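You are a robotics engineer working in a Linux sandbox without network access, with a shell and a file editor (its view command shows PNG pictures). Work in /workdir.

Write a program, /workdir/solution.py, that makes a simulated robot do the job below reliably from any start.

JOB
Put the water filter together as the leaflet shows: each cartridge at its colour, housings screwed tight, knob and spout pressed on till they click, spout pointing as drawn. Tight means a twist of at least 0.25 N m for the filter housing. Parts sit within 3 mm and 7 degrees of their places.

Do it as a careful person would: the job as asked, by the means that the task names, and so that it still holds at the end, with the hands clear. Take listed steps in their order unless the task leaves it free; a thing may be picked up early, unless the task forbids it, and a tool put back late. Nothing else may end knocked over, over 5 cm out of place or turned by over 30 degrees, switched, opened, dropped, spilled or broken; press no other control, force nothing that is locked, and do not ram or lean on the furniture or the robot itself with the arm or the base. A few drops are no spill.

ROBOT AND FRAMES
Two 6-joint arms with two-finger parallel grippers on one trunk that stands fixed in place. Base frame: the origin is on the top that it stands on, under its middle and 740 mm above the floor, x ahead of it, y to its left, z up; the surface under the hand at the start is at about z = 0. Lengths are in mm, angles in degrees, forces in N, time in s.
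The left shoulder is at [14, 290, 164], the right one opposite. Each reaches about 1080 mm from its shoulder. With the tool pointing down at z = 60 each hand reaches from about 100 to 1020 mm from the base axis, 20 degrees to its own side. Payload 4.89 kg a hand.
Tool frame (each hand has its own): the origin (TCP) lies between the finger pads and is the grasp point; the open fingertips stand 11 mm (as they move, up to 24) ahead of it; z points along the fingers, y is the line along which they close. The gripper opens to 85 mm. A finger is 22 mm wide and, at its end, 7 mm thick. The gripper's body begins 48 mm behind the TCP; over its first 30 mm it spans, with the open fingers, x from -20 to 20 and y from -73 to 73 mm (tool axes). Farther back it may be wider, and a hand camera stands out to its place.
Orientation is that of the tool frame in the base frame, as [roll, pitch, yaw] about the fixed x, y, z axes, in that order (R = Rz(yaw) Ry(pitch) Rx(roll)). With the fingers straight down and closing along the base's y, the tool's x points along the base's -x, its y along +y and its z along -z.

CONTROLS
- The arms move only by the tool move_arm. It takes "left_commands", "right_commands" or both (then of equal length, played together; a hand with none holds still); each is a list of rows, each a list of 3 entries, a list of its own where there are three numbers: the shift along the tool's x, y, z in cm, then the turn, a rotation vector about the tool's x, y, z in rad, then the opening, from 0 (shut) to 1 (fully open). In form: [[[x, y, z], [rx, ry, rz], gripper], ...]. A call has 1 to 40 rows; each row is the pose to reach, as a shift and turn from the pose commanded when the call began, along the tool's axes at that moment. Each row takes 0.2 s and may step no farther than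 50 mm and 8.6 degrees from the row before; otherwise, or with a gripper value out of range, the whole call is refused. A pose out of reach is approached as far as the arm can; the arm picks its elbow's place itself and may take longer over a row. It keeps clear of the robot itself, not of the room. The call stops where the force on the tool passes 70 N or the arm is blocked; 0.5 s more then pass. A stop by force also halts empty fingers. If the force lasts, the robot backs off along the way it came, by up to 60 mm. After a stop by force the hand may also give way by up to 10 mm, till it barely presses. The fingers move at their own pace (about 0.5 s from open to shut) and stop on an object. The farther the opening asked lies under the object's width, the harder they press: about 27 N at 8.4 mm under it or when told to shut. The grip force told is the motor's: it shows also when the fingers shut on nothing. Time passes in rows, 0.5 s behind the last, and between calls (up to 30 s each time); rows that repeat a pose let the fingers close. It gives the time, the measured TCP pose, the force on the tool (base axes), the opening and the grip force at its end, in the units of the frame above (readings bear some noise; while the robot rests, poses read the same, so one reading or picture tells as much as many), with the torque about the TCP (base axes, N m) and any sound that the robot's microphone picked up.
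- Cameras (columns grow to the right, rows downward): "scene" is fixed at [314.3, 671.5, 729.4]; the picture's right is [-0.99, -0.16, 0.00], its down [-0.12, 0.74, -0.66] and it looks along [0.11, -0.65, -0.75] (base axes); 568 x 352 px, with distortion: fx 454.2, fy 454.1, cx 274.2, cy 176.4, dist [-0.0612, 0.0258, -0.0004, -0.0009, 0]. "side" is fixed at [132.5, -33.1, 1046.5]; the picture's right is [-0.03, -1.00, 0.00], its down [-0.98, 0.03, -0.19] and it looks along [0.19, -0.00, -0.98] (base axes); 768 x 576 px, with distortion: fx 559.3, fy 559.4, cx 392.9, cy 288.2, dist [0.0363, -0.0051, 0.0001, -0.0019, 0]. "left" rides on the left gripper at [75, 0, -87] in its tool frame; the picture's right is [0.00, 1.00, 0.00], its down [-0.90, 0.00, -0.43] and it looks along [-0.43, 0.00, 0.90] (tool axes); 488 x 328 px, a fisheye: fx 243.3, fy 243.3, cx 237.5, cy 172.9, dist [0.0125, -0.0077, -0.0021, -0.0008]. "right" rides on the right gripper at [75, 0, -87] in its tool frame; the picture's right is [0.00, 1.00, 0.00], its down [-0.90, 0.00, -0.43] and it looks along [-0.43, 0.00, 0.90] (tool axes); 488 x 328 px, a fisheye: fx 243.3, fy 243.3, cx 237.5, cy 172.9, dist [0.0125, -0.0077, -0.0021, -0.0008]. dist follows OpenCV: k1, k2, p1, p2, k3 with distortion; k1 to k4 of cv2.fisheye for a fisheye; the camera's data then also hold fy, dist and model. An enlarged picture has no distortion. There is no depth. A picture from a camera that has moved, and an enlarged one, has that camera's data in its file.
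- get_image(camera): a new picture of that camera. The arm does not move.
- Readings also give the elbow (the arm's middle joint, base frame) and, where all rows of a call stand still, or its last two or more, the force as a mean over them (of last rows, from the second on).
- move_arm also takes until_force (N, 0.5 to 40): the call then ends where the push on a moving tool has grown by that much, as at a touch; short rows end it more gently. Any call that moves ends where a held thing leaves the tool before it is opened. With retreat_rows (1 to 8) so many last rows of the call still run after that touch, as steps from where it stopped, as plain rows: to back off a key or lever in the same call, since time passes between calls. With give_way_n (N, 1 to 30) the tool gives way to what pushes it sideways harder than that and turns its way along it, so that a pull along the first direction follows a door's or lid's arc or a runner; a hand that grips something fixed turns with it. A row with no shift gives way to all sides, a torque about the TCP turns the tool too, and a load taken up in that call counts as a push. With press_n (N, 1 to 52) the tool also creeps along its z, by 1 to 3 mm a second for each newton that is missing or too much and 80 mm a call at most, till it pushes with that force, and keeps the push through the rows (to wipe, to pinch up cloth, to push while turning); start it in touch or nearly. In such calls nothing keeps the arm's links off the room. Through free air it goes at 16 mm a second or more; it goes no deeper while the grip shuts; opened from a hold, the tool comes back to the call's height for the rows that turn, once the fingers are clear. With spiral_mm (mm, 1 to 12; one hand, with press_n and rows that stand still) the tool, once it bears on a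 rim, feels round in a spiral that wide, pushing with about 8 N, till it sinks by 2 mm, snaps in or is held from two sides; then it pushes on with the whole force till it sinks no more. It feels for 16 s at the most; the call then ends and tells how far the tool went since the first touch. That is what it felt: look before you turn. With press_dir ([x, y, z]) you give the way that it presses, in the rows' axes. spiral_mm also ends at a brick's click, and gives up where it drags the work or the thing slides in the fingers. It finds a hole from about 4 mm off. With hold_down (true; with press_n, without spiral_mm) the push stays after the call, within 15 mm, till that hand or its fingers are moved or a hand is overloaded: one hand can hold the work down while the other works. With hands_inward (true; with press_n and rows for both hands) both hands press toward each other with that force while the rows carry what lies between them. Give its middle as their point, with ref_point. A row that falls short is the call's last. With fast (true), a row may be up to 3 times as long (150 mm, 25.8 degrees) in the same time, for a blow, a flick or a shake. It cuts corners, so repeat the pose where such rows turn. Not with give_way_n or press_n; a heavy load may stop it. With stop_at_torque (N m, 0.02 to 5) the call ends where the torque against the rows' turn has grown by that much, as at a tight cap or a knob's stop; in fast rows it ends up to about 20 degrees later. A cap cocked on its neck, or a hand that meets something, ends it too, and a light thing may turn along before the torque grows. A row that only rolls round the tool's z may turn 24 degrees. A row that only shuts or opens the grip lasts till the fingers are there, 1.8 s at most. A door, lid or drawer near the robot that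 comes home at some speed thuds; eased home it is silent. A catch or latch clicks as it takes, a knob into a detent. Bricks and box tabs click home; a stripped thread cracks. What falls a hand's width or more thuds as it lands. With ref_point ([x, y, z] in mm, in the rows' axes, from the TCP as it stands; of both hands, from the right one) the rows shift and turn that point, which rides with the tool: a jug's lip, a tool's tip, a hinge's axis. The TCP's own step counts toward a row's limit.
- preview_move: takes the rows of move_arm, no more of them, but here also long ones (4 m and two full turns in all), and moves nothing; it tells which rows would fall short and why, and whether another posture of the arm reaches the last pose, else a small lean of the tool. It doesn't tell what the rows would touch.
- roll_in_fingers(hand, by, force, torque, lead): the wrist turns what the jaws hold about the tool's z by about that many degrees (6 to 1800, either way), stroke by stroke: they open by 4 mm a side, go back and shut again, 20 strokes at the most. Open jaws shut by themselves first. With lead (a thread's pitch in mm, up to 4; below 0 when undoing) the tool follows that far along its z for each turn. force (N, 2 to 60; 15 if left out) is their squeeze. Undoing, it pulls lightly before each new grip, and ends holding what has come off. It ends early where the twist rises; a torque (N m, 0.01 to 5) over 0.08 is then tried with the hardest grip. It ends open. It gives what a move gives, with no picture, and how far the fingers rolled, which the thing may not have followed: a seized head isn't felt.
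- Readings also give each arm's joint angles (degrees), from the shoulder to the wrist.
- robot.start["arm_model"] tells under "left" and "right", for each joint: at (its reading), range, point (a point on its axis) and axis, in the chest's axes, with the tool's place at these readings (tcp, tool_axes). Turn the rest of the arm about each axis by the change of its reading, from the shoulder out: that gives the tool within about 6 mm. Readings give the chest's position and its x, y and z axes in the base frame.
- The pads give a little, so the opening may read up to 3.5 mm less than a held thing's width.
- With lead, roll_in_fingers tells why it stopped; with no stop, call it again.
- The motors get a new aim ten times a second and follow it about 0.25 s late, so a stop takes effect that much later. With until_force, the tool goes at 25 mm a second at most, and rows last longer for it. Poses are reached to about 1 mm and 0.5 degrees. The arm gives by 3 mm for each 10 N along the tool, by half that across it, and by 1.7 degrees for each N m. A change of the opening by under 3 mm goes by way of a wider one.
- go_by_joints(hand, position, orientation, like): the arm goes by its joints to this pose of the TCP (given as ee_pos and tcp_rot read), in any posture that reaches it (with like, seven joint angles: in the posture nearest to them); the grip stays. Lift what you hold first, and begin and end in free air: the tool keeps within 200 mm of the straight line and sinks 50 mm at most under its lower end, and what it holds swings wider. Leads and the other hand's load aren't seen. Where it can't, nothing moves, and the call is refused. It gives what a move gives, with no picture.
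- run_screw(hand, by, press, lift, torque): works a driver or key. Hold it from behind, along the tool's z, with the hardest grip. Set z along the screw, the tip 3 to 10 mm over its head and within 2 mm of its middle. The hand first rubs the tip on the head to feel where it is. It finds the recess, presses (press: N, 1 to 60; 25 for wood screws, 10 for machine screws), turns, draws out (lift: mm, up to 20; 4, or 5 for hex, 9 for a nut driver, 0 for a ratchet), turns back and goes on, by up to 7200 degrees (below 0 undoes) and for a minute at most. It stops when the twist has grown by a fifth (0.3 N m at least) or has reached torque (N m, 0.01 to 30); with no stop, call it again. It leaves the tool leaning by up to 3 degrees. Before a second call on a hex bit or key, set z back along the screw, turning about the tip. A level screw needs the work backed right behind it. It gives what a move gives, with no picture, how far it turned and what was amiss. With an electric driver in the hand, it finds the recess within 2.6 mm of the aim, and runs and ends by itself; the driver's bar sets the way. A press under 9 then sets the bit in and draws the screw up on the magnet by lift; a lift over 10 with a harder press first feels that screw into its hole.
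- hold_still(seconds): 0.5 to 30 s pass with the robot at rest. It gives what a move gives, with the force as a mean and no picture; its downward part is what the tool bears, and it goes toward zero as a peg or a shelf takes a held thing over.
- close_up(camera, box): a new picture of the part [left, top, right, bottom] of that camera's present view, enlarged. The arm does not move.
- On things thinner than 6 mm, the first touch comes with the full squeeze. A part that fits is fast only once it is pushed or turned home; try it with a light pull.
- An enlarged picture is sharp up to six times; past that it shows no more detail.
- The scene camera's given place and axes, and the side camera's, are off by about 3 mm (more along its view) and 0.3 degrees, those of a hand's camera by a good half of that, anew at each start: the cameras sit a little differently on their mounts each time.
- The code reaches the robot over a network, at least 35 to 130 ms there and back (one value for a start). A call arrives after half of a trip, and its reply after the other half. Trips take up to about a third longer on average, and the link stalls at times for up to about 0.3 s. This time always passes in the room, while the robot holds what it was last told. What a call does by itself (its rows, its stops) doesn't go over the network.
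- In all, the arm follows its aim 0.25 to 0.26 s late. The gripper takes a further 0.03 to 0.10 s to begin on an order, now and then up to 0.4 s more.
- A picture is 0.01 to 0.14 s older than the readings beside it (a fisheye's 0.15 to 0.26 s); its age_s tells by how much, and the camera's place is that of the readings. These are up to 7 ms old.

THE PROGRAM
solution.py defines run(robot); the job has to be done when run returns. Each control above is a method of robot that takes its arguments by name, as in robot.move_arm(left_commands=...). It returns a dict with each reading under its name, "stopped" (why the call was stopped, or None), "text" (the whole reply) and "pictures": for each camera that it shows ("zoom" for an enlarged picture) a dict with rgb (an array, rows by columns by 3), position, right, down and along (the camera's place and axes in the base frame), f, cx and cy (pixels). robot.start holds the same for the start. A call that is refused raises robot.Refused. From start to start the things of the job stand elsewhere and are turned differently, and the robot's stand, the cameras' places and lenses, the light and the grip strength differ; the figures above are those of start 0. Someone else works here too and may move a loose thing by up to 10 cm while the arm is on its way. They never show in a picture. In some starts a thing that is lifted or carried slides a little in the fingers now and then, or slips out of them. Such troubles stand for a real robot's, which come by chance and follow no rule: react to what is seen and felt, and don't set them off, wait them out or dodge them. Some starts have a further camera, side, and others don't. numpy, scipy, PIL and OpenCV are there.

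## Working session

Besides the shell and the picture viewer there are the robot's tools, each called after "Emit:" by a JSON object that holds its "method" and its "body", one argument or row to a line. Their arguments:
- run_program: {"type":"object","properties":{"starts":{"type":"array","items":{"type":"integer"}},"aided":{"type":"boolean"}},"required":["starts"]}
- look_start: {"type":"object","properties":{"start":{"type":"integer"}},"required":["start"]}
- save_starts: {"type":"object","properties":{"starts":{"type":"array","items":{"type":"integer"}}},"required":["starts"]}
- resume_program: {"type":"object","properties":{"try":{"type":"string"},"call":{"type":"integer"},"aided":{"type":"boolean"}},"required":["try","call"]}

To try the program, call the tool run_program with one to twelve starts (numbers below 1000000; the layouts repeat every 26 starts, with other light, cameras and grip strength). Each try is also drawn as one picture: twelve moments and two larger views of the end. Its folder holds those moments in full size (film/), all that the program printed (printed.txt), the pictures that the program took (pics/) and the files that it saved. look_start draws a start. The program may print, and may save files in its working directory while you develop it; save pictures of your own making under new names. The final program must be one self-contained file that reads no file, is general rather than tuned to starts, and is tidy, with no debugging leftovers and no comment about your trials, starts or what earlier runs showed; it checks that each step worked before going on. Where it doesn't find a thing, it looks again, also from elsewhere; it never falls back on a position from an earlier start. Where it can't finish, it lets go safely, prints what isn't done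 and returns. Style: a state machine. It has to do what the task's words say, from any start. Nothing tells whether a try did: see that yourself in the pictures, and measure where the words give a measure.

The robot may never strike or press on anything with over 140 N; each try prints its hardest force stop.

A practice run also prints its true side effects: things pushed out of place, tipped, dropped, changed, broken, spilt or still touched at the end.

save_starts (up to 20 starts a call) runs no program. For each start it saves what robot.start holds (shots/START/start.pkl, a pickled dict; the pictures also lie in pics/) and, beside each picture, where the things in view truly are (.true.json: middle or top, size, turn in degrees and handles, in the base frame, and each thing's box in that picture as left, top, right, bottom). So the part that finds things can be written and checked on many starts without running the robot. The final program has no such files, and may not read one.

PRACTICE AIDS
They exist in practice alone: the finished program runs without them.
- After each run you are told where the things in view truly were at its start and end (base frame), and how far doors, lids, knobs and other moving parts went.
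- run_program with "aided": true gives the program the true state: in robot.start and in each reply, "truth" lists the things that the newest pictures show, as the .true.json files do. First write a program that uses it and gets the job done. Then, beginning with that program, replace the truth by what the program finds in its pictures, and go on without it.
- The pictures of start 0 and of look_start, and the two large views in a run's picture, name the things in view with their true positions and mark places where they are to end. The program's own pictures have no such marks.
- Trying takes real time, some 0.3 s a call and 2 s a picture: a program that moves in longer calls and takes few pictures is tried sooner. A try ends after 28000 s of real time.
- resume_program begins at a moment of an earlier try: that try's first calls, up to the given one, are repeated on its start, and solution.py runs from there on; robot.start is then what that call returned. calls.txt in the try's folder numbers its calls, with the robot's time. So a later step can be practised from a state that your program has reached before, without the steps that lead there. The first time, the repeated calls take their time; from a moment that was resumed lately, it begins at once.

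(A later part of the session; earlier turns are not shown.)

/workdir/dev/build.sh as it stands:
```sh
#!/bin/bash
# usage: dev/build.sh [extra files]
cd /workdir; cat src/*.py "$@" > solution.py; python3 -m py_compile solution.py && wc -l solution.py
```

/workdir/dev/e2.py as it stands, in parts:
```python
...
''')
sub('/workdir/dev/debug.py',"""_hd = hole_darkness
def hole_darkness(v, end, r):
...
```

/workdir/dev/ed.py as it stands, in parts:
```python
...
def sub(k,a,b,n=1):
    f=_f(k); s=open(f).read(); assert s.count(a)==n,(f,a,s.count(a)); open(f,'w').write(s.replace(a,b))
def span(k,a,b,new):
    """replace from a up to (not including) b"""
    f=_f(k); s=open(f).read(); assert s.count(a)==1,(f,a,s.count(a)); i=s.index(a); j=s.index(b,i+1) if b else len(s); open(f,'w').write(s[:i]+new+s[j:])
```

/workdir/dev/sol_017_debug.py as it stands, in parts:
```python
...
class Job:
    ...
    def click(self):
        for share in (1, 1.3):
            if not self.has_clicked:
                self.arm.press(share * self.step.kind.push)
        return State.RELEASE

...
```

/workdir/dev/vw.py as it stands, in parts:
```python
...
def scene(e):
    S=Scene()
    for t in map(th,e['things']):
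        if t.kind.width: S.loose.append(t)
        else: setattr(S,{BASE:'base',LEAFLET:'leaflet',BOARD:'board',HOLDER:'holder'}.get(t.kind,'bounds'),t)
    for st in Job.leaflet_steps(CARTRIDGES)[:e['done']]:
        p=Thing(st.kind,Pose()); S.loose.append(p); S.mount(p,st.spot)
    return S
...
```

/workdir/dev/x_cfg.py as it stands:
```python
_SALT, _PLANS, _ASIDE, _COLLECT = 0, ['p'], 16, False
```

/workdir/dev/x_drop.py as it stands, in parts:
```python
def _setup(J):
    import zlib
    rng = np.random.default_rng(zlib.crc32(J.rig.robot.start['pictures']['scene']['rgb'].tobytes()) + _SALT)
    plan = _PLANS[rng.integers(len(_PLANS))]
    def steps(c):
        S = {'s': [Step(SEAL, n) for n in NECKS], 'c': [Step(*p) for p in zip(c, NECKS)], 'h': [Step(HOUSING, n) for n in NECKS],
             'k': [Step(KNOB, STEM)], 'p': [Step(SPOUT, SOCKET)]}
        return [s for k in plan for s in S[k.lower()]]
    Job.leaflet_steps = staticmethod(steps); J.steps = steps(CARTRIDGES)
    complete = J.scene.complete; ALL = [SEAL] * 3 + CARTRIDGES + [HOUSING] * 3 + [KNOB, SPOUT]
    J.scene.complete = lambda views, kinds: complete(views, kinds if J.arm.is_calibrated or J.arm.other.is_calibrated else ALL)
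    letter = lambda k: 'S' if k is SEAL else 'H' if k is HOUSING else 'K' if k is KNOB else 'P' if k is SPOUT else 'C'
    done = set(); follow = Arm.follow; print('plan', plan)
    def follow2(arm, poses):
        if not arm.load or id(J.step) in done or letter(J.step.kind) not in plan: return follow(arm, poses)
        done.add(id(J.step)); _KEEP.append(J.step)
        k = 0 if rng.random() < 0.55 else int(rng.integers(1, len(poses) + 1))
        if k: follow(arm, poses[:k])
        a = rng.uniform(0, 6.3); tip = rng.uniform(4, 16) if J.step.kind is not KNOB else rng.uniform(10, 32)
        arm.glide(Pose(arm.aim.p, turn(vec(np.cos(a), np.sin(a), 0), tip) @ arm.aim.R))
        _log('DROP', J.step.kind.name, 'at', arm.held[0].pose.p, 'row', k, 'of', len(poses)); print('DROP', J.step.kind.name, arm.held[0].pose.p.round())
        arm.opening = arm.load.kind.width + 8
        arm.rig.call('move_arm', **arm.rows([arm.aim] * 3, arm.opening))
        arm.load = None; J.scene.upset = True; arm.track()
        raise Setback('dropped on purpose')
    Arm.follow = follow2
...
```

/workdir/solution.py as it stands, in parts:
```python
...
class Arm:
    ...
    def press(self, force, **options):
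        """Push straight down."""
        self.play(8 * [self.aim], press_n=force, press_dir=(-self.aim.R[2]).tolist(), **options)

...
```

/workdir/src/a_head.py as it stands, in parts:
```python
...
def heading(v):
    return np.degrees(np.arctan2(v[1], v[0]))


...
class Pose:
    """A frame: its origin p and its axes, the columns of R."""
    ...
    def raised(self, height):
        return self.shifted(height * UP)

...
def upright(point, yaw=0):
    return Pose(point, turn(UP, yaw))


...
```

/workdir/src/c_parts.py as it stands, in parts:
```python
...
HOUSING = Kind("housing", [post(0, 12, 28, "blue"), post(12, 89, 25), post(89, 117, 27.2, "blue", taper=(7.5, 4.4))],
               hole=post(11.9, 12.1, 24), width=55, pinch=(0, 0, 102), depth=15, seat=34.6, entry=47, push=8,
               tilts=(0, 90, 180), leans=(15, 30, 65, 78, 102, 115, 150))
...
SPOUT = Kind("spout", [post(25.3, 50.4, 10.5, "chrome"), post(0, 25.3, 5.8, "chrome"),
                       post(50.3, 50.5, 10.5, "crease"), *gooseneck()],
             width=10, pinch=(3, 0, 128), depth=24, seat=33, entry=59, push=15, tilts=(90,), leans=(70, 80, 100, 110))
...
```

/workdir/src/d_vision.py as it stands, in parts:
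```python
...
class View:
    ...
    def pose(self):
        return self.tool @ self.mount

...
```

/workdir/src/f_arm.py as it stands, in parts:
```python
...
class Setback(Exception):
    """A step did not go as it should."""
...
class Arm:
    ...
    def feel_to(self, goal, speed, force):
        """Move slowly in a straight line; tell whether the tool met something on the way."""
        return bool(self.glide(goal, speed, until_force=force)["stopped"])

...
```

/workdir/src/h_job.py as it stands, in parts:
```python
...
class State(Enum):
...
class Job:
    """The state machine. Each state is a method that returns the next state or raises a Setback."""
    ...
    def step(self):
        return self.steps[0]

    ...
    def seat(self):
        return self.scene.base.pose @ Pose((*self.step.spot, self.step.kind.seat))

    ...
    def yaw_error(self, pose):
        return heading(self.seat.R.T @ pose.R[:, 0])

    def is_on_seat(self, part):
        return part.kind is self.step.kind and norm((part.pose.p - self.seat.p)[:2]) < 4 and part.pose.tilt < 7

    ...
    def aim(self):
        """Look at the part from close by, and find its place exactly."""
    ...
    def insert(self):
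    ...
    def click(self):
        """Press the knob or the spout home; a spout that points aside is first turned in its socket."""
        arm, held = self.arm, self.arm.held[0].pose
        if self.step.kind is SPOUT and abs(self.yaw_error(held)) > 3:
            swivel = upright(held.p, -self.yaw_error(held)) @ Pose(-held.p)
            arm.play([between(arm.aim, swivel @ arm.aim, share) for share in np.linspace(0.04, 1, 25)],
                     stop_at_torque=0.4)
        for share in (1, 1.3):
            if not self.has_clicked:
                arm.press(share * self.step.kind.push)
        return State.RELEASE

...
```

```bash
cd /workdir && cat dev/vw.py && python3 dev/vw.py 3 640 024_start1:16 024_start1:17 024_start1:18 && for r in runs/023_start* runs/024_start* runs/017_start* runs/019_start*; do echo -n "$r: "; grep -A4 "^CHECK \[10 spout" $r/log.txt | grep "fit .* spout sup" | head -1 | sed 's/.*turned/turned/'; echo; done | grep turned
```

```text
from ds import *
load_src(globals()); G=globals()
KINDS={k.name:k for k in [BASE,LEAFLET,BOARD,HOLDER,SEAL,*CARTRIDGES,HOUSING,KNOB,SPOUT,SURROUNDINGS,UNSEEN]}
_c={}
def views(run):
    if run not in _c: _c[run]=pickle.load(open(glob.glob(f'/workdir/runs/{run}*/views.pkl' if '_' not in run else f'/workdir/runs/{run}/views.pkl')[0],'rb'))
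    return _c[run]
def th(t): return Thing(KINDS[t[0]],Pose(t[1],t[2]))
def getview(e):
    v=View.__new__(View); v.__dict__.update({k:Pose(*x) if k in('tool','mount') else x for k,x in e['view'].items()})
    v.rgb=e['rgb'].astype(np.float32); v.light=np.log(cv2.GaussianBlur(v.rgb,(0,0),0.6)+4); v.shades={}
    return v
def scene(e):
    S=Scene()
    for t in map(th,e['things']):
        if t.kind.width: S.loose.append(t)
        else: setattr(S,{BASE:'base',LEAFLET:'leaflet',BOARD:'board',HOLDER:'holder'}.get(t.kind,'bounds'),t)
    for st in Job.leaflet_steps(CARTRIDGES)[:e['done']]:
        p=Thing(st.kind,Pose()); S.loose.append(p); S.mount(p,st.spot)
    return S
if __name__=='__main__':
    ims=[];lab=[]
    for a in sys.argv[3:]:
        run,i=a.split(':'); e=views(run)[int(i)]; v=getview(e); best={}
        for f in e['fits']:
            if f[3]>=best.get(f[0],(0,0,0,-1))[3]: best[f[0]]=f
        ims.append(draw(G,v,[th(f) for f in best.values()] if not i.startswith('+') else [])); lab.append(f"{a} {e['state']}")
    mont(ims,'/tmp/m.png',int(sys.argv[1]),int(sys.argv[2]),lab)
runs/023_start0: turned 1.6 err [0.7 0.2 0.5] tilt 1.0/0  (1)
runs/023_start15: turned 0.5 err [ 0.6 -0.9 -2.5] tilt 0.2/0  (1)
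runs/023_start16: turned 1.3 err [-0.  -1.  -1.9] tilt 0.2/0  (1)
runs/023_start17: turned 1.2 err [-0.4 -1.1 -2. ] tilt 0.3/0  (1)
runs/023_start20: turned 0.3 err [ 1.  -0.8 -2.1] tilt 0.3/0  (1)
runs/023_start21: turned 1.0 err [-0.4 -0.  -1.5] tilt 0.4/0  (1)
runs/023_start22: turned 0.7 err [-0.6 -0.6 -0.2] tilt 0.7/0  (1)
runs/023_start23: turned 0.6 err [ 0.2 -1.1 -1.2] tilt 0.6/0  (1)
runs/023_start24: turned 0.4 err [59.9 63.3 90.4] tilt 0.2/104  (1)
runs/023_start25: turned 1.2 err [-0.2 -0.9 -1.4] tilt 0.4/0  (1)
runs/024_start1: turned 18.7 err [-0.1 -0.9 -1.1] tilt 0.2/0  (1)
runs/024_start2: turned 16.2 err [ 0.1 -1.4 -2.1] tilt 0.0/0  (1)
runs/024_start3: turned 16.8 err [ 0.3 -1.5 -2. ] tilt 0.1/0  (1)
runs/017_start1: turned 0.8 err [-0.2 -0.7 -2.3] tilt 0.8/0  (6)
runs/017_start2: turned 0.7 err [ 0.4 -2.4 -2.8] tilt 0.6/0  (6)
runs/017_start4: turned 0.9 err [ 0.3 -0.8 -2.7] tilt 0.7/0  (6)
runs/019_start0: turned 0.4 err [ 0.8 -1.  -1.3] tilt 0.3/0  (1)
runs/019_start10: turned 1.0 err [ 0.7 -0.7 -0.8] tilt 0.8/0  (1)
runs/019_start12: turned 1.5 err [-0.2 -1.1 -2.3] tilt 0.3/0  (1)
runs/019_start13: turned 0.9 err [ 0.6 -1.3 -0.6] tilt 0.8/0  (1)
runs/019_start14: turned 0.7 err [ 0.8 -1.1 -0.8] tilt 0.7/0  (1)
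runs/019_start5: turned 0.5 err [ 0.  -1.4 -2.1] tilt 0.4/0  (1)
runs/019_start7: turned 0.7 err [ 1.2 -0.6  1.5] tilt 0.3/0  (1)
```

View /tmp/m.png

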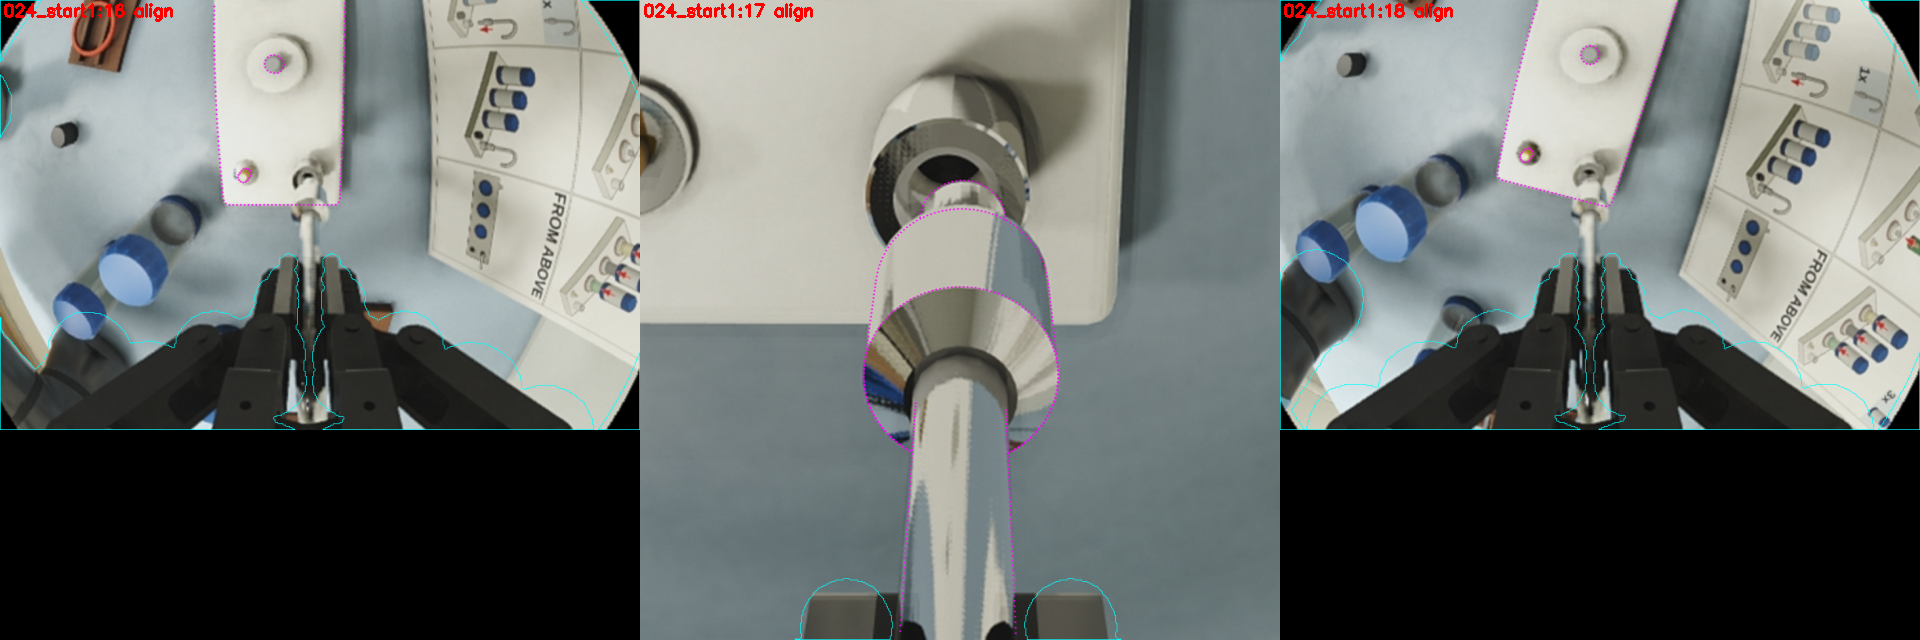

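```bash
cd /workdir && cat dev/ed.py && cat > /tmp/e1.py <<'EOF'
import sys; sys.path.insert(0,'/workdir/dev')
from ed import *
span('h', '''        """Press the knob or the spout home; a spout''', '''        for share in (1, 1.3):''', '''        """Press the knob or the spout home."""
''')
EOF
grep -n "def click" -A12 src/h_job.py; ls runs/024_start1; cat runs/024_start1/printed.txt | tail -5
```

```text
import glob
def _f(k): return glob.glob(f'/workdir/src/{k}_*.py')[0] if len(k)==1 else k
def sub(k,a,b,n=1):
    f=_f(k); s=open(f).read(); assert s.count(a)==n,(f,a,s.count(a)); open(f,'w').write(s.replace(a,b))
def span(k,a,b,new):
    """replace from a up to (not including) b"""
    f=_f(k); s=open(f).read(); assert s.count(a)==1,(f,a,s.count(a)); i=s.index(a); j=s.index(b,i+1) if b else len(s); open(f,'w').write(s[:i]+new+s[j:])
385:    def click(self):
386-        """Press the knob or the spout home; a spout that points aside is first turned in its socket."""
387-        arm, held = self.arm, self.arm.held[0].pose
388-        if self.step.kind is SPOUT and abs(self.yaw_error(held)) > 3:
389-            swivel = upright(held.p, -self.yaw_error(held)) @ Pose(-held.p)
390-            arm.play([between(arm.aim, swivel @ arm.aim, share) for share in np.linspace(0.04, 1, 25)],
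391-                     stop_at_torque=0.4)
392-        for share in (1, 1.3):
393-            if not self.has_clicked:
394-                arm.press(share * self.step.kind.push)
395-        return State.RELEASE
396-
397-    def release(self):
calls.txt
film
film.png
log.txt
pics
printed.txt
solution.py
views.pkl
plan p
Not done: the spout at (138, 24) on the base.
t 429.0 real 996 calls 240
```

```bash
cd /workdir && cat >> /tmp/e1.py <<'EOF'
sub('h', '''    def yaw_error(self, pose):
        return heading(self.seat.R.T @ pose.R[:, 0])
''', '''    def points_aside(self, part):
        return part.kind is SPOUT and abs(heading(self.seat.R.T @ part.pose.R[:, 0])) > 6
''')
sub('h', '''        error = part.pose.p - self.seat.p
        if part.kind is SPOUT and abs(self.yaw_error(part.pose)) > 4.5:
            return False
''', '')
sub('h', '''return self.is_on_seat(part) and error[2] < 4.5 and is_fast''', '''is_down = part.pose.p[2] < self.seat.p[2] + 4.5
        return self.is_on_seat(part) and is_down and is_fast and not self.points_aside(part)''')
sub('h', '''            return State.SCREW if part.kind is HOUSING else State.CLICK
''', '''            if not self.points_aside(part):
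                return State.SCREW if part.kind is HOUSING else State.CLICK
            if arm.feel_to(arm.aim.raised(15), speed=5, force=25):
                raise Setback("the spout points aside and does not come off again")
''')
EOF
python3 /tmp/e1.py && cat > dev/x_sp.py <<'EOF'


_setup0 = _setup
def _setup(J):
    _setup0(J)
    # plan with 'p': a first seating that points aside; with 'P': every outlook after a drop, then stop
    aside = _ASIDE * ('p' in _S['plan'])
    over = Job.over_seat
    def over2(self, h):
        P = over(self, h)
        if self.step.kind is SPOUT and aside and not self.step.setbacks:
            c = self.seat.p; P = upright(c, aside) @ Pose(-c) @ P
        return P
    Job.over_seat = over2
    if _COLLECT:
        comp = J.scene.complete
        def comp2(views, kinds):
            if J.scene.upset and J.step.kind is SPOUT and 'P' in _S['plan']:
                if len(views) >= 7: J.step.setbacks = 99
                return False
            return comp(views, kinds)
        J.scene.complete = comp2
        fos = Job.find_on_seat
        Job.find_on_seat = lambda self, views: len(views) == 1 and fos(self, views)
EOF
sed -i "s/print('plan', plan)/print('plan', plan); _S['plan'] = plan/" dev/x_drop.py
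echo "_SALT, _PLANS, _ASIDE, _COLLECT = 0, ['schkP', 'hkP', 'hkP', 'hkP', 'p'], 16, True" > dev/x_cfg.py
dev/build.sh dev/debug.py dev/x_drop.py dev/x_sp.py dev/x_cfg.py && python3 -c "import solution"; rm -f log.txt
```

```text
2075 solution.py
```

Emit:
{"method": "run_program", "body": {
  "starts": [18,19,24,1,2,4,6,7,10,15,21,23],
  "aided": true
}}

```text
start 18: the program ran to its end; ended at 707 s after 294 calls; force stops 0; side effects: none; picture: runs/025_start18/film.png
truly, at the start (base frame, mm): filter seal middle [210.0, 159.0, 20.0], turned 102.0 degrees; sediment cartridge middle [286.0, 337.0, 45.0], turned 21.0 degrees; filter seal middle [226.0, 86.0, 20.0], turned 102.0 degrees; carbon cartridge middle [436.0, 324.0, 45.0], turned -54.0 degrees; filter seal middle [241.0, 12.0, 20.0], turned 102.0 degrees; mineral cartridge middle [192.0, 363.0, 45.0], turned -47.0 degrees; filter housing middle [153.0, -172.0, 59.0], turned 42.0 degrees; filter housing middle [334.0, -280.0, 59.0], turned 167.0 degrees; filter housing middle [312.0, -180.0, 59.0], turned 55.0 degrees; filter spout middle [445.0, -268.0, 101.0], turned -60.0 degrees; filter tap knob middle [74.0, 24.0, 12.0], turned -71.0 degrees; water filter leaflet middle [615.0, 19.0, 133.0], turned -92.0 degrees; spout holder middle [431.0, -242.0, 23.0], turned -85.0 degrees; water filter base middle [363.0, 80.0, 32.0], turned -90.0 degrees; tall plate hoop middle [456.0, -530.0, 64.0], turned -90.0 degrees; tall plate hoop middle [414.0, -530.0, 64.0], turned -90.0 degrees
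truly, at the end (base frame, mm): filter seal middle [353.0, 29.0, 33.0], turned 161.0 degrees; sediment cartridge middle [354.0, 200.0, 92.0], turned 7.0 degrees; filter seal middle [353.0, 200.0, 33.0], turned 162.0 degrees; carbon cartridge middle [354.0, 115.0, 92.0], turned -54.0 degrees; filter seal middle [354.0, 115.0, 33.0], turned 162.0 degrees; mineral cartridge middle [354.0, 30.0, 92.0], turned -168.0 degrees; filter housing middle [353.0, 30.0, 93.0], turned -8.0 degrees; filter housing middle [353.0, 115.0, 93.0], turned 124.0 degrees; filter housing middle [353.0, 200.0, 93.0], turned 41.0 degrees; filter spout middle [483.0, -222.0, 9.0], turned -130.0 degrees; filter tap knob middle [325.0, -58.0, 47.0], turned 109.0 degrees
plan schkP
DROP spout [ 418. -190.   74.]
carry: dropped on purpose
Not done: the spout at (138, 24) on the base.
t 707.1 real 1329 calls 294

start 19: the program ran to its end; ended at 132 s after 86 calls; force stops 0; side effects: none; picture: runs/025_start19/film.png
truly, at the start (base frame, mm): filter seal middle [232.0, 135.0, 20.0], turned 93.0 degrees; sediment cartridge middle [307.0, 421.0, 45.0], turned 29.0 degrees; filter seal middle [236.0, 60.0, 20.0], turned 93.0 degrees; carbon cartridge middle [583.0, 330.0, 45.0], turned 77.0 degrees; filter seal middle [241.0, -15.0, 20.0], turned 93.0 degrees; mineral cartridge middle [310.0, 313.0, 45.0], turned -97.0 degrees; filter housing middle [114.0, -57.0, 59.0], turned 94.0 degrees; filter housing middle [269.0, -247.0, 59.0], turned 19.0 degrees; filter housing middle [301.0, -138.0, 59.0], turned 97.0 degrees; filter spout middle [451.0, -284.0, 101.0], turned -73.0 degrees; filter tap knob middle [123.0, 137.0, 12.0], turned -147.0 degrees; water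 filter leaflet middle [556.0, 54.0, 133.0], turned -92.0 degrees; spout holder middle [443.0, -256.0, 23.0], turned -98.0 degrees; water filter base middle [363.0, 80.0, 32.0], turned -90.0 degrees; tall plate hoop middle [456.0, -530.0, 64.0], turned -90.0 degrees; tall plate hoop middle [414.0, -530.0, 64.0], turned -90.0 degrees
truly, at the end (base frame, mm): filter seal middle [232.0, 135.0, 20.0], turned 93.0 degrees; sediment cartridge middle [307.0, 421.0, 45.0], turned 29.0 degrees; filter seal middle [236.0, 60.0, 20.0], turned 93.0 degrees; carbon cartridge middle [583.0, 330.0, 45.0], turned 77.0 degrees; filter seal middle [241.0, -15.0, 20.0], turned 93.0 degrees; mineral cartridge middle [310.0, 313.0, 45.0], turned -97.0 degrees; filter housing middle [114.0, -57.0, 59.0], turned 94.0 degrees; filter housing middle [269.0, -247.0, 59.0], turned 19.0 degrees; filter housing middle [301.0, -138.0, 59.0], turned 97.0 degrees; filter spout middle [379.0, -86.0, 114.0], turned -90.0 degrees; filter tap knob middle [123.0, 137.0, 12.0], turned -147.0 degrees
plan p
The water filter is assembled.
t 131.5 real 265 calls 86

start 24: the program ran to its end; ended at 501 s after 176 calls; force stops 0; side effects: none; picture: runs/025_start24/film.png
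truly, at the start (base frame, mm): filter seal middle [225.0, 344.0, 20.0], turned 81.0 degrees; sediment cartridge middle [404.0, 465.0, 45.0], turned -134.0 degrees; filter seal middle [213.0, 270.0, 20.0], turned 81.0 degrees; carbon cartridge middle [397.0, 398.0, 45.0], turned 154.0 degrees; filter seal middle [201.0, 196.0, 20.0], turned 81.0 degrees; mineral cartridge middle [209.0, 428.0, 45.0], turned 4.0 degrees; filter housing middle [119.0, -81.0, 59.0], turned 109.0 degrees; filter housing middle [365.0, -147.0, 59.0], turned 96.0 degrees; filter housing middle [297.0, -46.0, 59.0], turned 85.0 degrees; filter spout middle [528.0, -114.0, 101.0], turned -67.0 degrees; filter tap knob middle [208.0, 116.0, 12.0], turned -151.0 degrees; spout holder middle [516.0, -87.0, 23.0], turned -92.0 degrees; water filter leaflet middle [608.0, 231.0, 133.0], turned -91.0 degrees; water filter base middle [363.0, 180.0, 32.0], turned -90.0 degrees; seal board middle [213.0, 270.0, 9.0], turned -99.0 degrees
truly, at the end (base frame, mm): filter seal middle [225.0, 344.0, 20.0], turned 81.0 degrees; sediment cartridge middle [404.0, 465.0, 45.0], turned -134.0 degrees; filter seal middle [213.0, 270.0, 20.0], turned 81.0 degrees; carbon cartridge middle [397.0, 398.0, 45.0], turned 154.0 degrees; filter seal middle [201.0, 196.0, 20.0], turned 81.0 degrees; mineral cartridge middle [209.0, 428.0, 45.0], turned 4.0 degrees; filter housing middle [353.0, 215.0, 94.0], turned 138.0 degrees; filter housing middle [353.0, 130.0, 94.0], turned -69.0 degrees; filter housing middle [354.0, 300.0, 94.0], turned 87.0 degrees; filter spout middle [442.0, -153.0, 9.0], turned -167.0 degrees; filter tap knob middle [324.0, 42.0, 47.0], turned 14.0 degrees
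plan hkP
DROP spout [530. -91.  68.]
carry: dropped on purpose
Not done: the spout at (138, 24) on the base.
t 500.6 real 756 calls 176

start 1: the program ran to its end; ended at 572 s after 198 calls; force stops 0; side effects: none; picture: runs/025_start1/film.png
truly, at the start (base frame, mm): filter seal middle [276.0, 183.0, 20.0], turned 70.0 degrees; sediment cartridge middle [459.0, 297.0, 45.0], turned -116.0 degrees; filter seal middle [250.0, 113.0, 20.0], turned 70.0 degrees; carbon cartridge middle [364.0, 296.0, 45.0], turned -101.0 degrees; filter seal middle [225.0, 42.0, 20.0], turned 70.0 degrees; mineral cartridge middle [426.0, 365.0, 45.0], turned -71.0 degrees; filter housing middle [204.0, -219.0, 59.0], turned 5.0 degrees; filter housing middle [326.0, -338.0, 59.0], turned 22.0 degrees; filter housing middle [290.0, -166.0, 59.0], turned -64.0 degrees; filter spout middle [495.0, -338.0, 101.0], turned -71.0 degrees; filter tap knob middle [166.0, -60.0, 12.0], turned -107.0 degrees; spout holder middle [486.0, -310.0, 23.0], turned -96.0 degrees; water filter leaflet middle [631.0, 15.0, 133.0], turned -83.0 degrees; tall plate hoop middle [506.0, -580.0, 64.0], turned -90.0 degrees; tall plate hoop middle [464.0, -580.0, 64.0], turned -90.0 degrees; tall plate hoop middle [422.0, -580.0, 64.0], turned -90.0 degrees
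truly, at the end (base frame, mm): filter seal middle [276.0, 183.0, 20.0], turned 70.0 degrees; sediment cartridge middle [459.0, 297.0, 45.0], turned -116.0 degrees; filter seal middle [250.0, 113.0, 20.0], turned 70.0 degrees; carbon cartridge middle [364.0, 296.0, 45.0], turned -101.0 degrees; filter seal middle [225.0, 42.0, 20.0], turned 70.0 degrees; mineral cartridge middle [426.0, 365.0, 45.0], turned -71.0 degrees; filter housing middle [404.0, -22.0, 94.0], turned 22.0 degrees; filter housing middle [404.0, 63.0, 94.0], turned 53.0 degrees; filter housing middle [404.0, 148.0, 94.0], turned -62.0 degrees; filter spout middle [470.0, -344.0, 19.0], turned -1.0 degrees; filter tap knob middle [375.0, -110.0, 47.0], turned -108.0 degrees
plan hkP
DROP spout [ 474. -290.   70.]
carry: dropped on purpose
Not done: the spout at (138, 24) on the base.
t 571.9 real 876 calls 198

start 2: the program ran to its end; ended at 130 s after 89 calls; force stops 0; side effects: none; picture: runs/025_start2/film.png
truly, at the start (base frame, mm): filter seal middle [272.0, 210.0, 20.0], turned 61.0 degrees; sediment cartridge middle [435.0, 365.0, 45.0], turned -126.0 degrees; filter seal middle [235.0, 144.0, 20.0], turned 61.0 degrees; carbon cartridge middle [584.0, 423.0, 45.0], turned -154.0 degrees; filter seal middle [198.0, 79.0, 20.0], turned 61.0 degrees; mineral cartridge middle [293.0, 376.0, 45.0], turned 126.0 degrees; filter housing middle [247.0, -111.0, 59.0], turned 94.0 degrees; filter housing middle [367.0, -249.0, 59.0], turned 120.0 degrees; filter housing middle [375.0, -149.0, 59.0], turned 125.0 degrees; filter spout middle [549.0, -219.0, 101.0], turned -39.0 degrees; filter tap knob middle [306.0, -11.0, 12.0], turned 164.0 degrees; spout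 holder middle [526.0, -201.0, 23.0], turned -64.0 degrees; water filter leaflet middle [638.0, 146.0, 133.0], turned -90.0 degrees; tall plate hoop middle [506.0, -480.0, 64.0], turned -90.0 degrees; tall plate hoop middle [464.0, -480.0, 64.0], turned -90.0 degrees; tall plate hoop middle [422.0, -480.0, 64.0], turned -90.0 degrees
truly, at the end (base frame, mm): filter seal middle [272.0, 210.0, 20.0], turned 61.0 degrees; sediment cartridge middle [435.0, 365.0, 45.0], turned -126.0 degrees; filter seal middle [235.0, 144.0, 20.0], turned 61.0 degrees; carbon cartridge middle [584.0, 423.0, 45.0], turned -154.0 degrees; filter seal middle [198.0, 79.0, 20.0], turned 61.0 degrees; mineral cartridge middle [293.0, 376.0, 45.0], turned 126.0 degrees; filter housing middle [247.0, -111.0, 59.0], turned 94.0 degrees; filter housing middle [367.0, -249.0, 59.0], turned 120.0 degrees; filter housing middle [375.0, -149.0, 59.0], turned 125.0 degrees; filter spout middle [429.0, -36.0, 114.0], turned -90.0 degrees; filter tap knob middle [306.0, -11.0, 12.0], turned 164.0 degrees
plan p
The water filter is assembled.
t 130.1 real 248 calls 89

start 4: the program ran to its end; ended at 508 s after 179 calls; force stops 0; side effects: none; picture: runs/025_start4/film.png
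truly, at the start (base frame, mm): filter seal middle [275.0, 312.0, 20.0], turned 90.0 degrees; sediment cartridge middle [450.0, 488.0, 45.0], turned 30.0 degrees; filter seal middle [275.0, 237.0, 20.0], turned 90.0 degrees; carbon cartridge middle [506.0, 386.0, 45.0], turned 169.0 degrees; filter seal middle [275.0, 162.0, 20.0], turned 90.0 degrees; mineral cartridge middle [440.0, 398.0, 45.0], turned 166.0 degrees; filter housing middle [203.0, -86.0, 59.0], turned -62.0 degrees; filter housing middle [296.0, -131.0, 59.0], turned 110.0 degrees; filter housing middle [383.0, -73.0, 59.0], turned -173.0 degrees; filter spout middle [581.0, -111.0, 101.0], turned -87.0 degrees; filter tap knob middle [265.0, 10.0, 12.0], turned 170.0 degrees; spout holder middle [580.0, -82.0, 23.0], turned -112.0 degrees; water filter leaflet middle [663.0, 230.0, 133.0], turned -90.0 degrees; water filter base middle [413.0, 180.0, 32.0], turned -90.0 degrees; seal board middle [275.0, 237.0, 9.0], turned -90.0 degrees
truly, at the end (base frame, mm): filter seal middle [275.0, 312.0, 20.0], turned 90.0 degrees; sediment cartridge middle [450.0, 488.0, 45.0], turned 30.0 degrees; filter seal middle [275.0, 237.0, 20.0], turned 90.0 degrees; carbon cartridge middle [506.0, 386.0, 45.0], turned 169.0 degrees; filter seal middle [275.0, 162.0, 20.0], turned 90.0 degrees; mineral cartridge middle [440.0, 398.0, 45.0], turned 166.0 degrees; filter housing middle [403.0, 301.0, 94.0], turned 15.0 degrees; filter housing middle [403.0, 131.0, 94.0], turned 67.0 degrees; filter housing middle [403.0, 216.0, 94.0], turned 159.0 degrees; filter spout middle [696.0, -85.0, 16.0], turned 50.0 degrees; filter tap knob middle [375.0, 43.0, 47.0], turned -130.0 degrees
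plan hkP
DROP spout [569. -87.  68.]
carry: dropped on purpose
Not done: the spout at (138, 24) on the base.
t 508.1 real 766 calls 179

start 6: the program ran to its end; ended at 132 s after 86 calls; force stops 0; side effects: none; picture: runs/025_start6/film.png
truly, at the start (base frame, mm): filter seal middle [139.0, 208.0, 20.0], turned 96.0 degrees; sediment cartridge middle [192.0, 506.0, 45.0], turned -105.0 degrees; filter seal middle [147.0, 133.0, 20.0], turned 96.0 degrees; carbon cartridge middle [351.0, 408.0, 45.0], turned -99.0 degrees; filter seal middle [155.0, 58.0, 20.0], turned 96.0 degrees; mineral cartridge middle [139.0, 315.0, 45.0], turned -156.0 degrees; filter housing middle [112.0, -161.0, 59.0], turned -129.0 degrees; filter housing middle [209.0, -284.0, 59.0], turned -155.0 degrees; filter housing middle [266.0, -188.0, 59.0], turned 162.0 degrees; filter spout middle [386.0, -210.0, 101.0], turned -87.0 degrees; filter tap knob middle [170.0, -21.0, 12.0], turned -61.0 degrees; water filter leaflet middle [560.0, 40.0, 133.0], turned -93.0 degrees; spout holder middle [385.0, -181.0, 23.0], turned -112.0 degrees; water filter base middle [313.0, 80.0, 32.0], turned -90.0 degrees
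truly, at the end (base frame, mm): filter seal middle [139.0, 208.0, 20.0], turned 96.0 degrees; sediment cartridge middle [192.0, 506.0, 45.0], turned -105.0 degrees; filter seal middle [147.0, 133.0, 20.0], turned 96.0 degrees; carbon cartridge middle [351.0, 408.0, 45.0], turned -99.0 degrees; filter seal middle [155.0, 58.0, 20.0], turned 96.0 degrees; mineral cartridge middle [139.0, 315.0, 45.0], turned -156.0 degrees; filter housing middle [112.0, -161.0, 59.0], turned -129.0 degrees; filter housing middle [209.0, -284.0, 59.0], turned -155.0 degrees; filter housing middle [266.0, -188.0, 59.0], turned 162.0 degrees; filter spout middle [329.0, -86.0, 114.0], turned -90.0 degrees; filter tap knob middle [170.0, -21.0, 12.0], turned -61.0 degrees
plan p
The water filter is assembled.
t 131.9 real 246 calls 86

start 7: the program ran to its end; ended at 577 s after 229 calls; force stops 0; side effects: wf knob is still touched; picture: runs/025_start7/film.png
truly, at the start (base frame, mm): filter seal middle [259.0, 277.0, 20.0], turned 94.0 degrees; sediment cartridge middle [339.0, 529.0, 45.0], turned 56.0 degrees; filter seal middle [264.0, 203.0, 20.0], turned 94.0 degrees; carbon cartridge middle [499.0, 406.0, 45.0], turned -95.0 degrees; filter seal middle [268.0, 128.0, 20.0], turned 94.0 degrees; mineral cartridge middle [297.0, 401.0, 45.0], turned 172.0 degrees; filter housing middle [281.0, -13.0, 59.0], turned -94.0 degrees; filter housing middle [305.0, -150.0, 59.0], turned 136.0 degrees; filter housing middle [409.0, -55.0, 59.0], turned 91.0 degrees; filter spout middle [522.0, -175.0, 101.0], turned -87.0 degrees; filter tap knob middle [269.0, 51.0, 12.0], turned 118.0 degrees; water filter leaflet middle [630.0, 152.0, 133.0], turned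 -85.0 degrees; spout holder middle [520.0, -146.0, 23.0], turned -112.0 degrees; water filter base middle [413.0, 180.0, 32.0], turned -90.0 degrees; seal board middle [264.0, 203.0, 9.0], turned -86.0 degrees
truly, at the end (base frame, mm): filter seal middle [403.0, 129.0, 33.0], turned 19.0 degrees; sediment cartridge middle [401.0, 300.0, 92.0], turned 57.0 degrees; filter seal middle [402.0, 215.0, 33.0], turned 169.0 degrees; carbon cartridge middle [403.0, 215.0, 92.0], turned -95.0 degrees; filter seal middle [402.0, 299.0, 33.0], turned 169.0 degrees; mineral cartridge middle [404.0, 130.0, 92.0], turned 157.0 degrees; filter housing middle [401.0, 300.0, 93.0], turned -60.0 degrees; filter housing middle [403.0, 130.0, 93.0], turned 96.0 degrees; filter housing middle [402.0, 215.0, 93.0], turned 52.0 degrees; filter spout middle [522.0, -175.0, 101.0], turned -87.0 degrees; filter tap knob middle [375.0, 41.0, 53.0], turned 89.0 degrees; water filter base middle [410.0, 180.0, 32.0], turned -90.0 degrees; seal board middle [264.0, 203.0, 9.0], turned -86.0 degrees; spout holder middle [520.0, -146.0, 23.0], turned -112.0 degrees; water filter leaflet middle [630.0, 152.0, 133.0], turned -85.0 degrees
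plan schkP
Traceback (most recent call last):
  File "solution.py", line 2018, in run
    J.run()
    ~~~~~^^
  File "solution.py", line 1571, in run
    state = getattr(self, state.name.lower())()
  File "solution.py", line 2004, in state
    try: out = inner(self)
               ~~~~~^^^^^^
  File "solution.py", line 1895, in click
    arm.press(share * self.step.kind.push)
    ^^^
NameError: name 'arm' is not defined. Did you mean: 'self.arm'?

t 576.6 real 1019 calls 229

start 10: the program ran to its end; ended at 531 s after 182 calls; force stops 0; side effects: none; picture: runs/025_start10/film.png
truly, at the start (base frame, mm): filter seal middle [223.0, 73.0, 20.0], turned 107.0 degrees; sediment cartridge middle [419.0, 291.0, 45.0], turned 78.0 degrees; filter seal middle [244.0, 2.0, 20.0], turned 107.0 degrees; carbon cartridge middle [512.0, 155.0, 45.0], turned -149.0 degrees; filter seal middle [266.0, -70.0, 20.0], turned 107.0 degrees; mineral cartridge middle [284.0, 223.0, 45.0], turned -140.0 degrees; filter housing middle [277.0, -325.0, 59.0], turned 88.0 degrees; filter housing middle [414.0, -326.0, 59.0], turned 33.0 degrees; filter housing middle [365.0, -204.0, 59.0], turned 70.0 degrees; filter spout middle [520.0, -342.0, 101.0], turned -93.0 degrees; filter tap knob middle [276.0, -211.0, 12.0], turned 77.0 degrees; water filter leaflet middle [657.0, 49.0, 133.0], turned -88.0 degrees; tall plate hoop middle [506.0, -580.0, 64.0], turned -90.0 degrees; tall plate hoop middle [464.0, -580.0, 64.0], turned -90.0 degrees; tall plate hoop middle [422.0, -580.0, 64.0], turned -90.0 degrees; low plate hoop middle [378.0, -580.0, 46.0], turned -90.0 degrees
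truly, at the end (base frame, mm): filter seal middle [223.0, 73.0, 20.0], turned 107.0 degrees; sediment cartridge middle [419.0, 291.0, 45.0], turned 78.0 degrees; filter seal middle [244.0, 2.0, 20.0], turned 107.0 degrees; carbon cartridge middle [512.0, 155.0, 45.0], turned -149.0 degrees; filter seal middle [266.0, -70.0, 20.0], turned 107.0 degrees; mineral cartridge middle [284.0, 223.0, 45.0], turned -140.0 degrees; filter housing middle [404.0, -21.0, 94.0], turned 121.0 degrees; filter housing middle [405.0, 64.0, 94.0], turned 169.0 degrees; filter housing middle [405.0, 149.0, 94.0], turned 71.0 degrees; filter spout middle [466.0, -376.0, 9.0], turned -19.0 degrees; filter tap knob middle [376.0, -109.0, 47.0], turned 107.0 degrees
plan hkP
DROP spout [ 529. -322.   68.]
carry: dropped on purpose
Not done: the spout at (138, 24) on the base.
t 530.9 real 768 calls 182

start 15: the program ran to its end; ended at 505 s after 180 calls; force stops 0; side effects: none; picture: runs/025_start15/film.png
truly, at the start (base frame, mm): filter seal middle [158.0, 151.0, 20.0], turned 83.0 degrees; sediment cartridge middle [307.0, 507.0, 45.0], turned -122.0 degrees; filter seal middle [149.0, 77.0, 20.0], turned 83.0 degrees; carbon cartridge middle [401.0, 351.0, 45.0], turned 36.0 degrees; filter seal middle [140.0, 2.0, 20.0], turned 83.0 degrees; mineral cartridge middle [224.0, 413.0, 45.0], turned -103.0 degrees; filter housing middle [208.0, -211.0, 59.0], turned -96.0 degrees; filter housing middle [322.0, -278.0, 59.0], turned -31.0 degrees; filter housing middle [347.0, -125.0, 59.0], turned 136.0 degrees; filter spout middle [508.0, -210.0, 101.0], turned -88.0 degrees; filter tap knob middle [221.0, -133.0, 12.0], turned 64.0 degrees; water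 filter leaflet middle [557.0, 180.0, 133.0], turned -91.0 degrees; spout holder middle [507.0, -181.0, 23.0], turned -113.0 degrees; tall plate hoop middle [406.0, -480.0, 64.0], turned -90.0 degrees; tall plate hoop middle [364.0, -480.0, 64.0], turned -90.0 degrees; tall plate hoop middle [322.0, -480.0, 64.0], turned -90.0 degrees
truly, at the end (base frame, mm): filter seal middle [158.0, 151.0, 20.0], turned 83.0 degrees; sediment cartridge middle [307.0, 507.0, 45.0], turned -122.0 degrees; filter seal middle [149.0, 77.0, 20.0], turned 83.0 degrees; carbon cartridge middle [401.0, 351.0, 45.0], turned 36.0 degrees; filter seal middle [140.0, 2.0, 20.0], turned 83.0 degrees; mineral cartridge middle [224.0, 413.0, 45.0], turned -103.0 degrees; filter housing middle [305.0, 80.0, 94.0], turned -63.0 degrees; filter housing middle [307.0, 250.0, 94.0], turned -32.0 degrees; filter housing middle [306.0, 165.0, 94.0], turned 166.0 degrees; filter spout middle [560.0, -256.0, 16.0], turned -145.0 degrees; filter tap knob middle [277.0, -8.0, 47.0], turned 63.0 degrees
plan hkP
DROP spout [ 498. -178.   68.]
carry: dropped on purpose
Not done: the spout at (138, 24) on the base.
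t 505.4 real 764 calls 180

start 21: the program ran to its end; ended at 791 s after 338 calls; force stops 0; side effects: none; picture: runs/025_start21/film.png
truly, at the start (base frame, mm): filter seal middle [180.0, 241.0, 20.0], turned 81.0 degrees; sediment cartridge middle [232.0, 433.0, 45.0], turned 13.0 degrees; filter seal middle [169.0, 167.0, 20.0], turned 81.0 degrees; carbon cartridge middle [431.0, 393.0, 45.0], turned 137.0 degrees; filter seal middle [157.0, 92.0, 20.0], turned 81.0 degrees; mineral cartridge middle [369.0, 311.0, 45.0], turned -32.0 degrees; filter housing middle [111.0, -162.0, 59.0], turned 49.0 degrees; filter housing middle [304.0, -267.0, 59.0], turned 78.0 degrees; filter housing middle [315.0, -161.0, 59.0], turned 77.0 degrees; filter spout middle [477.0, -215.0, 101.0], turned -68.0 degrees; filter tap knob middle [78.0, 59.0, 12.0], turned -43.0 degrees; water filter leaflet middle [537.0, 103.0, 133.0], turned -85.0 degrees; spout holder middle [466.0, -188.0, 23.0], turned -93.0 degrees; water filter base middle [313.0, 80.0, 32.0], turned -90.0 degrees
truly, at the end (base frame, mm): filter seal middle [304.0, 29.0, 33.0], turned 7.0 degrees; sediment cartridge middle [302.0, 198.0, 92.0], turned -32.0 degrees; filter seal middle [303.0, 114.0, 33.0], turned 156.0 degrees; carbon cartridge middle [303.0, 114.0, 92.0], turned 137.0 degrees; filter seal middle [302.0, 199.0, 33.0], turned 21.0 degrees; mineral cartridge middle [304.0, 29.0, 92.0], turned -32.0 degrees; filter housing middle [302.0, 199.0, 93.0], turned 44.0 degrees; filter housing middle [303.0, 114.0, 93.0], turned 98.0 degrees; filter housing middle [304.0, 29.0, 93.0], turned 84.0 degrees; filter spout middle [518.0, -213.0, 9.0], turned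 164.0 degrees; filter tap knob middle [276.0, -59.0, 47.0], turned 135.0 degrees
plan schkP
grasp: the fingers did not close on the knob
DROP spout [ 482. -158.   74.]
carry: dropped on purpose
Not done: the spout at (138, 24) on the base.
t 791.2 real 1414 calls 338

start 23: the program ran to its end; ended at 133 s after 87 calls; force stops 0; side effects: none; picture: runs/025_start23/film.png
truly, at the start (base frame, mm): filter seal middle [238.0, 219.0, 20.0], turned 71.0 degrees; sediment cartridge middle [282.0, 321.0, 45.0], turned -89.0 degrees; filter seal middle [213.0, 148.0, 20.0], turned 71.0 degrees; carbon cartridge middle [457.0, 325.0, 45.0], turned 60.0 degrees; filter seal middle [189.0, 77.0, 20.0], turned 71.0 degrees; mineral cartridge middle [370.0, 313.0, 45.0], turned -87.0 degrees; filter housing middle [240.0, -159.0, 59.0], turned -158.0 degrees; filter housing middle [236.0, -293.0, 59.0], turned -16.0 degrees; filter housing middle [374.0, -154.0, 59.0], turned -90.0 degrees; filter spout middle [549.0, -250.0, 101.0], turned -70.0 degrees; filter tap knob middle [136.0, -30.0, 12.0], turned -100.0 degrees; spout holder middle [540.0, -223.0, 23.0], turned -95.0 degrees; water filter leaflet middle [616.0, 101.0, 133.0], turned -89.0 degrees; water filter base middle [363.0, 80.0, 32.0], turned -90.0 degrees; tall plate hoop middle [456.0, -530.0, 64.0], turned -90.0 degrees
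truly, at the end (base frame, mm): filter seal middle [238.0, 219.0, 20.0], turned 71.0 degrees; sediment cartridge middle [282.0, 321.0, 45.0], turned -89.0 degrees; filter seal middle [213.0, 148.0, 20.0], turned 71.0 degrees; carbon cartridge middle [457.0, 325.0, 45.0], turned 60.0 degrees; filter seal middle [189.0, 77.0, 20.0], turned 71.0 degrees; mineral cartridge middle [370.0, 313.0, 45.0], turned -87.0 degrees; filter housing middle [240.0, -159.0, 59.0], turned -158.0 degrees; filter housing middle [236.0, -293.0, 59.0], turned -16.0 degrees; filter housing middle [374.0, -154.0, 59.0], turned -90.0 degrees; filter spout middle [379.0, -86.0, 114.0], turned -90.0 degrees; filter tap knob middle [136.0, -30.0, 12.0], turned -100.0 degrees
plan p
The water filter is assembled.
t 133.0 real 246 calls 87
```

```bash
cd /workdir && python3 - <<'EOF'
import sys; sys.path.insert(0,'/workdir/dev')
from ed import *
sub('h','''                arm.press(share * self.step.kind.push)''','''                self.arm.press(share * self.step.kind.push)''')
EOF
cat > dev/names.py <<'EOF'
import symtable, builtins, sys, ast, re
src=open('/workdir/solution.py').read(); top=symtable.symtable(src,'s','exec')
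defined={s.get_name() for s in top.get_symbols() if s.is_assigned() or s.is_imported() or s.is_namespace()}|set(dir(builtins))|{'_setup'}
used=set()
def walk(t):
    for s in t.get_symbols():
        if s.is_global() and s.is_referenced():
            used.add(s.get_name())
            if s.get_name() not in defined: print('UNDEFINED',s.get_name(),'in',t.get_name(),t.get_lineno())
        if t.get_type()=='function' and s.is_local() and not s.is_referenced() and not s.is_parameter() and not s.get_name().startswith(('_','.')) and not any(s.get_name() in [x.get_name() for x in c.get_symbols()] for c in t.get_children()): print('unused local',s.get_name(),t.get_name(),t.get_lineno())
    for c in t.get_children(): walk(c)
walk(top)
print('unused globals',[n for n in defined-used-set(dir(builtins)) if not n.startswith('_') and n!='run'])
tree=ast.parse(src)
attrs={n.attr for n in ast.walk(tree) if isinstance(n,ast.Attribute)}
meths={f.name for c in ast.walk(tree) if isinstance(c,ast.ClassDef) and c.name!='Job' for f in c.body if isinstance(f,ast.FunctionDef)}
print('unused methods',[m for m in meths-attrs if not m.startswith('__')])
known=meths|{f.name for c in ast.walk(tree) if isinstance(c,ast.ClassDef) for f in c.body if isinstance(f,ast.FunctionDef)}|{n.attr for n in ast.walk(tree) if isinstance(n,ast.Attribute) and isinstance(n.ctx,ast.Store)}|{f.target.id for c in ast.walk(tree) if isinstance(c,ast.ClassDef) for f in c.body if isinstance(f,ast.AnnAssign)}
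own={n.attr for n in ast.walk(tree) if isinstance(n,ast.Attribute) and (isinstance(n.value,ast.Name) and n.value.id in('self','arm','scene','part','kind','view','thing','rig') or isinstance(n.value,ast.Attribute) and n.value.attr in('arm','scene','kind','rig','grip','step','other','load'))}
print('unknown attrs',own-known-{'index','__dict__'})
EOF
cat dev/build.sh; echo 'python3 /workdir/dev/names.py' >> dev/build.sh; dev/build.sh; grep -n "knob" runs/025_start21/log.txt | cut -c1-220 | head -40
```

```text
#!/bin/bash
# usage: dev/build.sh [extra files]
cd /workdir; cat src/*.py "$@" > solution.py; python3 -m py_compile solution.py && wc -l solution.py
1940 solution.py
unused local flat hides 141
unused local half hand_spheres 199
unused local tip hand_spheres 199
unused local local hides 443
unused local step genexpr 581
unused local now misses 662
unused local free find_plate 707
unused local plan find_plate 707
unused local seat mount 890
unused local score find_stand 897
unused local others search 955
unused local foot search 955
unused local tilts search 955
unused local free likely_poses 992
unused local place likely_poses 992
unused local foot measure 1015
unused local patch read_labels 1051
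unused local down find_load 1154
unused local through routes 1258
unused local stops away 1263
unused local depth holds 1362
unused local tool holds 1362
unused local posture placings 1393
unused local rank placings 1393
unused local spot placings 1393
unused local cost outlooks 1487
unused globals []
unused methods []
unknown attrs set()
8:     scene base [304.  81.   0.]; leaflet [441.  93.   0.]; seal boar [170. 166.   0.]; spout hol [ 468. -188.    0.]; seal [180. 244.  17.]; seal [168. 167.  17.]; seal [157.  94.  17.]; yellow ca [231. 435.  -0.]; gr
326:CHOOSE [9 knob sb0] t=553 real=1048 #221
330:AIM [9 knob sb0] t=563 real=1062 #225
332:     fit v44 knob sup 0.43 ev 16 at [78.3 58.8  0. ] moved [-0.2  0.8  0. ] turned 0.0 err [ 0.3 -0.2  0. ] tilt 0.0/0  (1)
333:GRASP [9 knob sb0] t=563 real=1064 #227
337:!!! grasp Setback the fingers did not close on the knob
338:RECOVER [9 knob sb1] t=567 real=1070 #230
341:SURVEY [9 knob sb1] t=570 real=1073 #233
347:     scene base [302.  80.   0.]; leaflet [439.  93.   0.]; seal boar [170. 165.  -0.]; spout hol [ 467. -188.    0.]; spout [ 467. -188.   20.]; knob [87.  7.  0.]
348:CHOOSE [9 knob sb1] t=580 real=1116 #241
349:INSPECT [9 knob sb1] t=580 real=1116 #241
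358:     fit v50 knob sup 0.55 ev 20 at [87.6  5.3 -0. ] moved [-36.9  13.9 -12.7] turned 91.0 err [-0.4 -0.7  0. ] tilt 0.0/0  (1)
360:     fit v51 knob sup 0.52 ev 14 at [87.4  7.2 24. ] moved [-0.3  2.   0. ] turned 0.0 err [-0.6  1.2  0. ] tilt 180.0/0  (1)
363:CHOOSE [9 knob sb1] t=624 real=1159 #252
367:AIM [9 knob sb1] t=639 real=1173 #255
369:     fit v52 knob sup 0.73 ev 27 at [87.8  5.6 -0. ] moved [0.2 0.3 0. ] turned 0.0 err [-0.2 -0.4  0. ] tilt 0.0/0  (1)
370:GRASP [9 knob sb1] t=639 real=1175 #257
375:CARRY [9 knob sb1] t=645 real=1182 #261
378:ALIGN [9 knob sb1] t=652 real=1192 #264
380:     fit v53 knob HELD sup 0.68 ev 28 at [275.9 -57.8  63.4] moved [-0.7  0.   0.7] turned 0.1 err [0.8 0.1 0.4] tilt 0.4/0  (1)
382:INSERT [9 knob sb1] t=652 real=1194 #265
386:CLICK [9 knob sb1] t=658 real=1206 #268
387:RELEASE [9 knob sb1] t=658 real=1206 #268
390:CHECK [9 knob sb1] t=661 real=1209 #271
393:     fit v54 knob sup 0.94 ev 32 at [276.2 -59.2  34.9] moved [-0.6  0.4 -0.1] turned 0.1 err [ 0.3 -0.2 -0.1] tilt 0.1/0  (1)
394:CHOOSE [9 knob sb1] t=661 real=1211 #272
```

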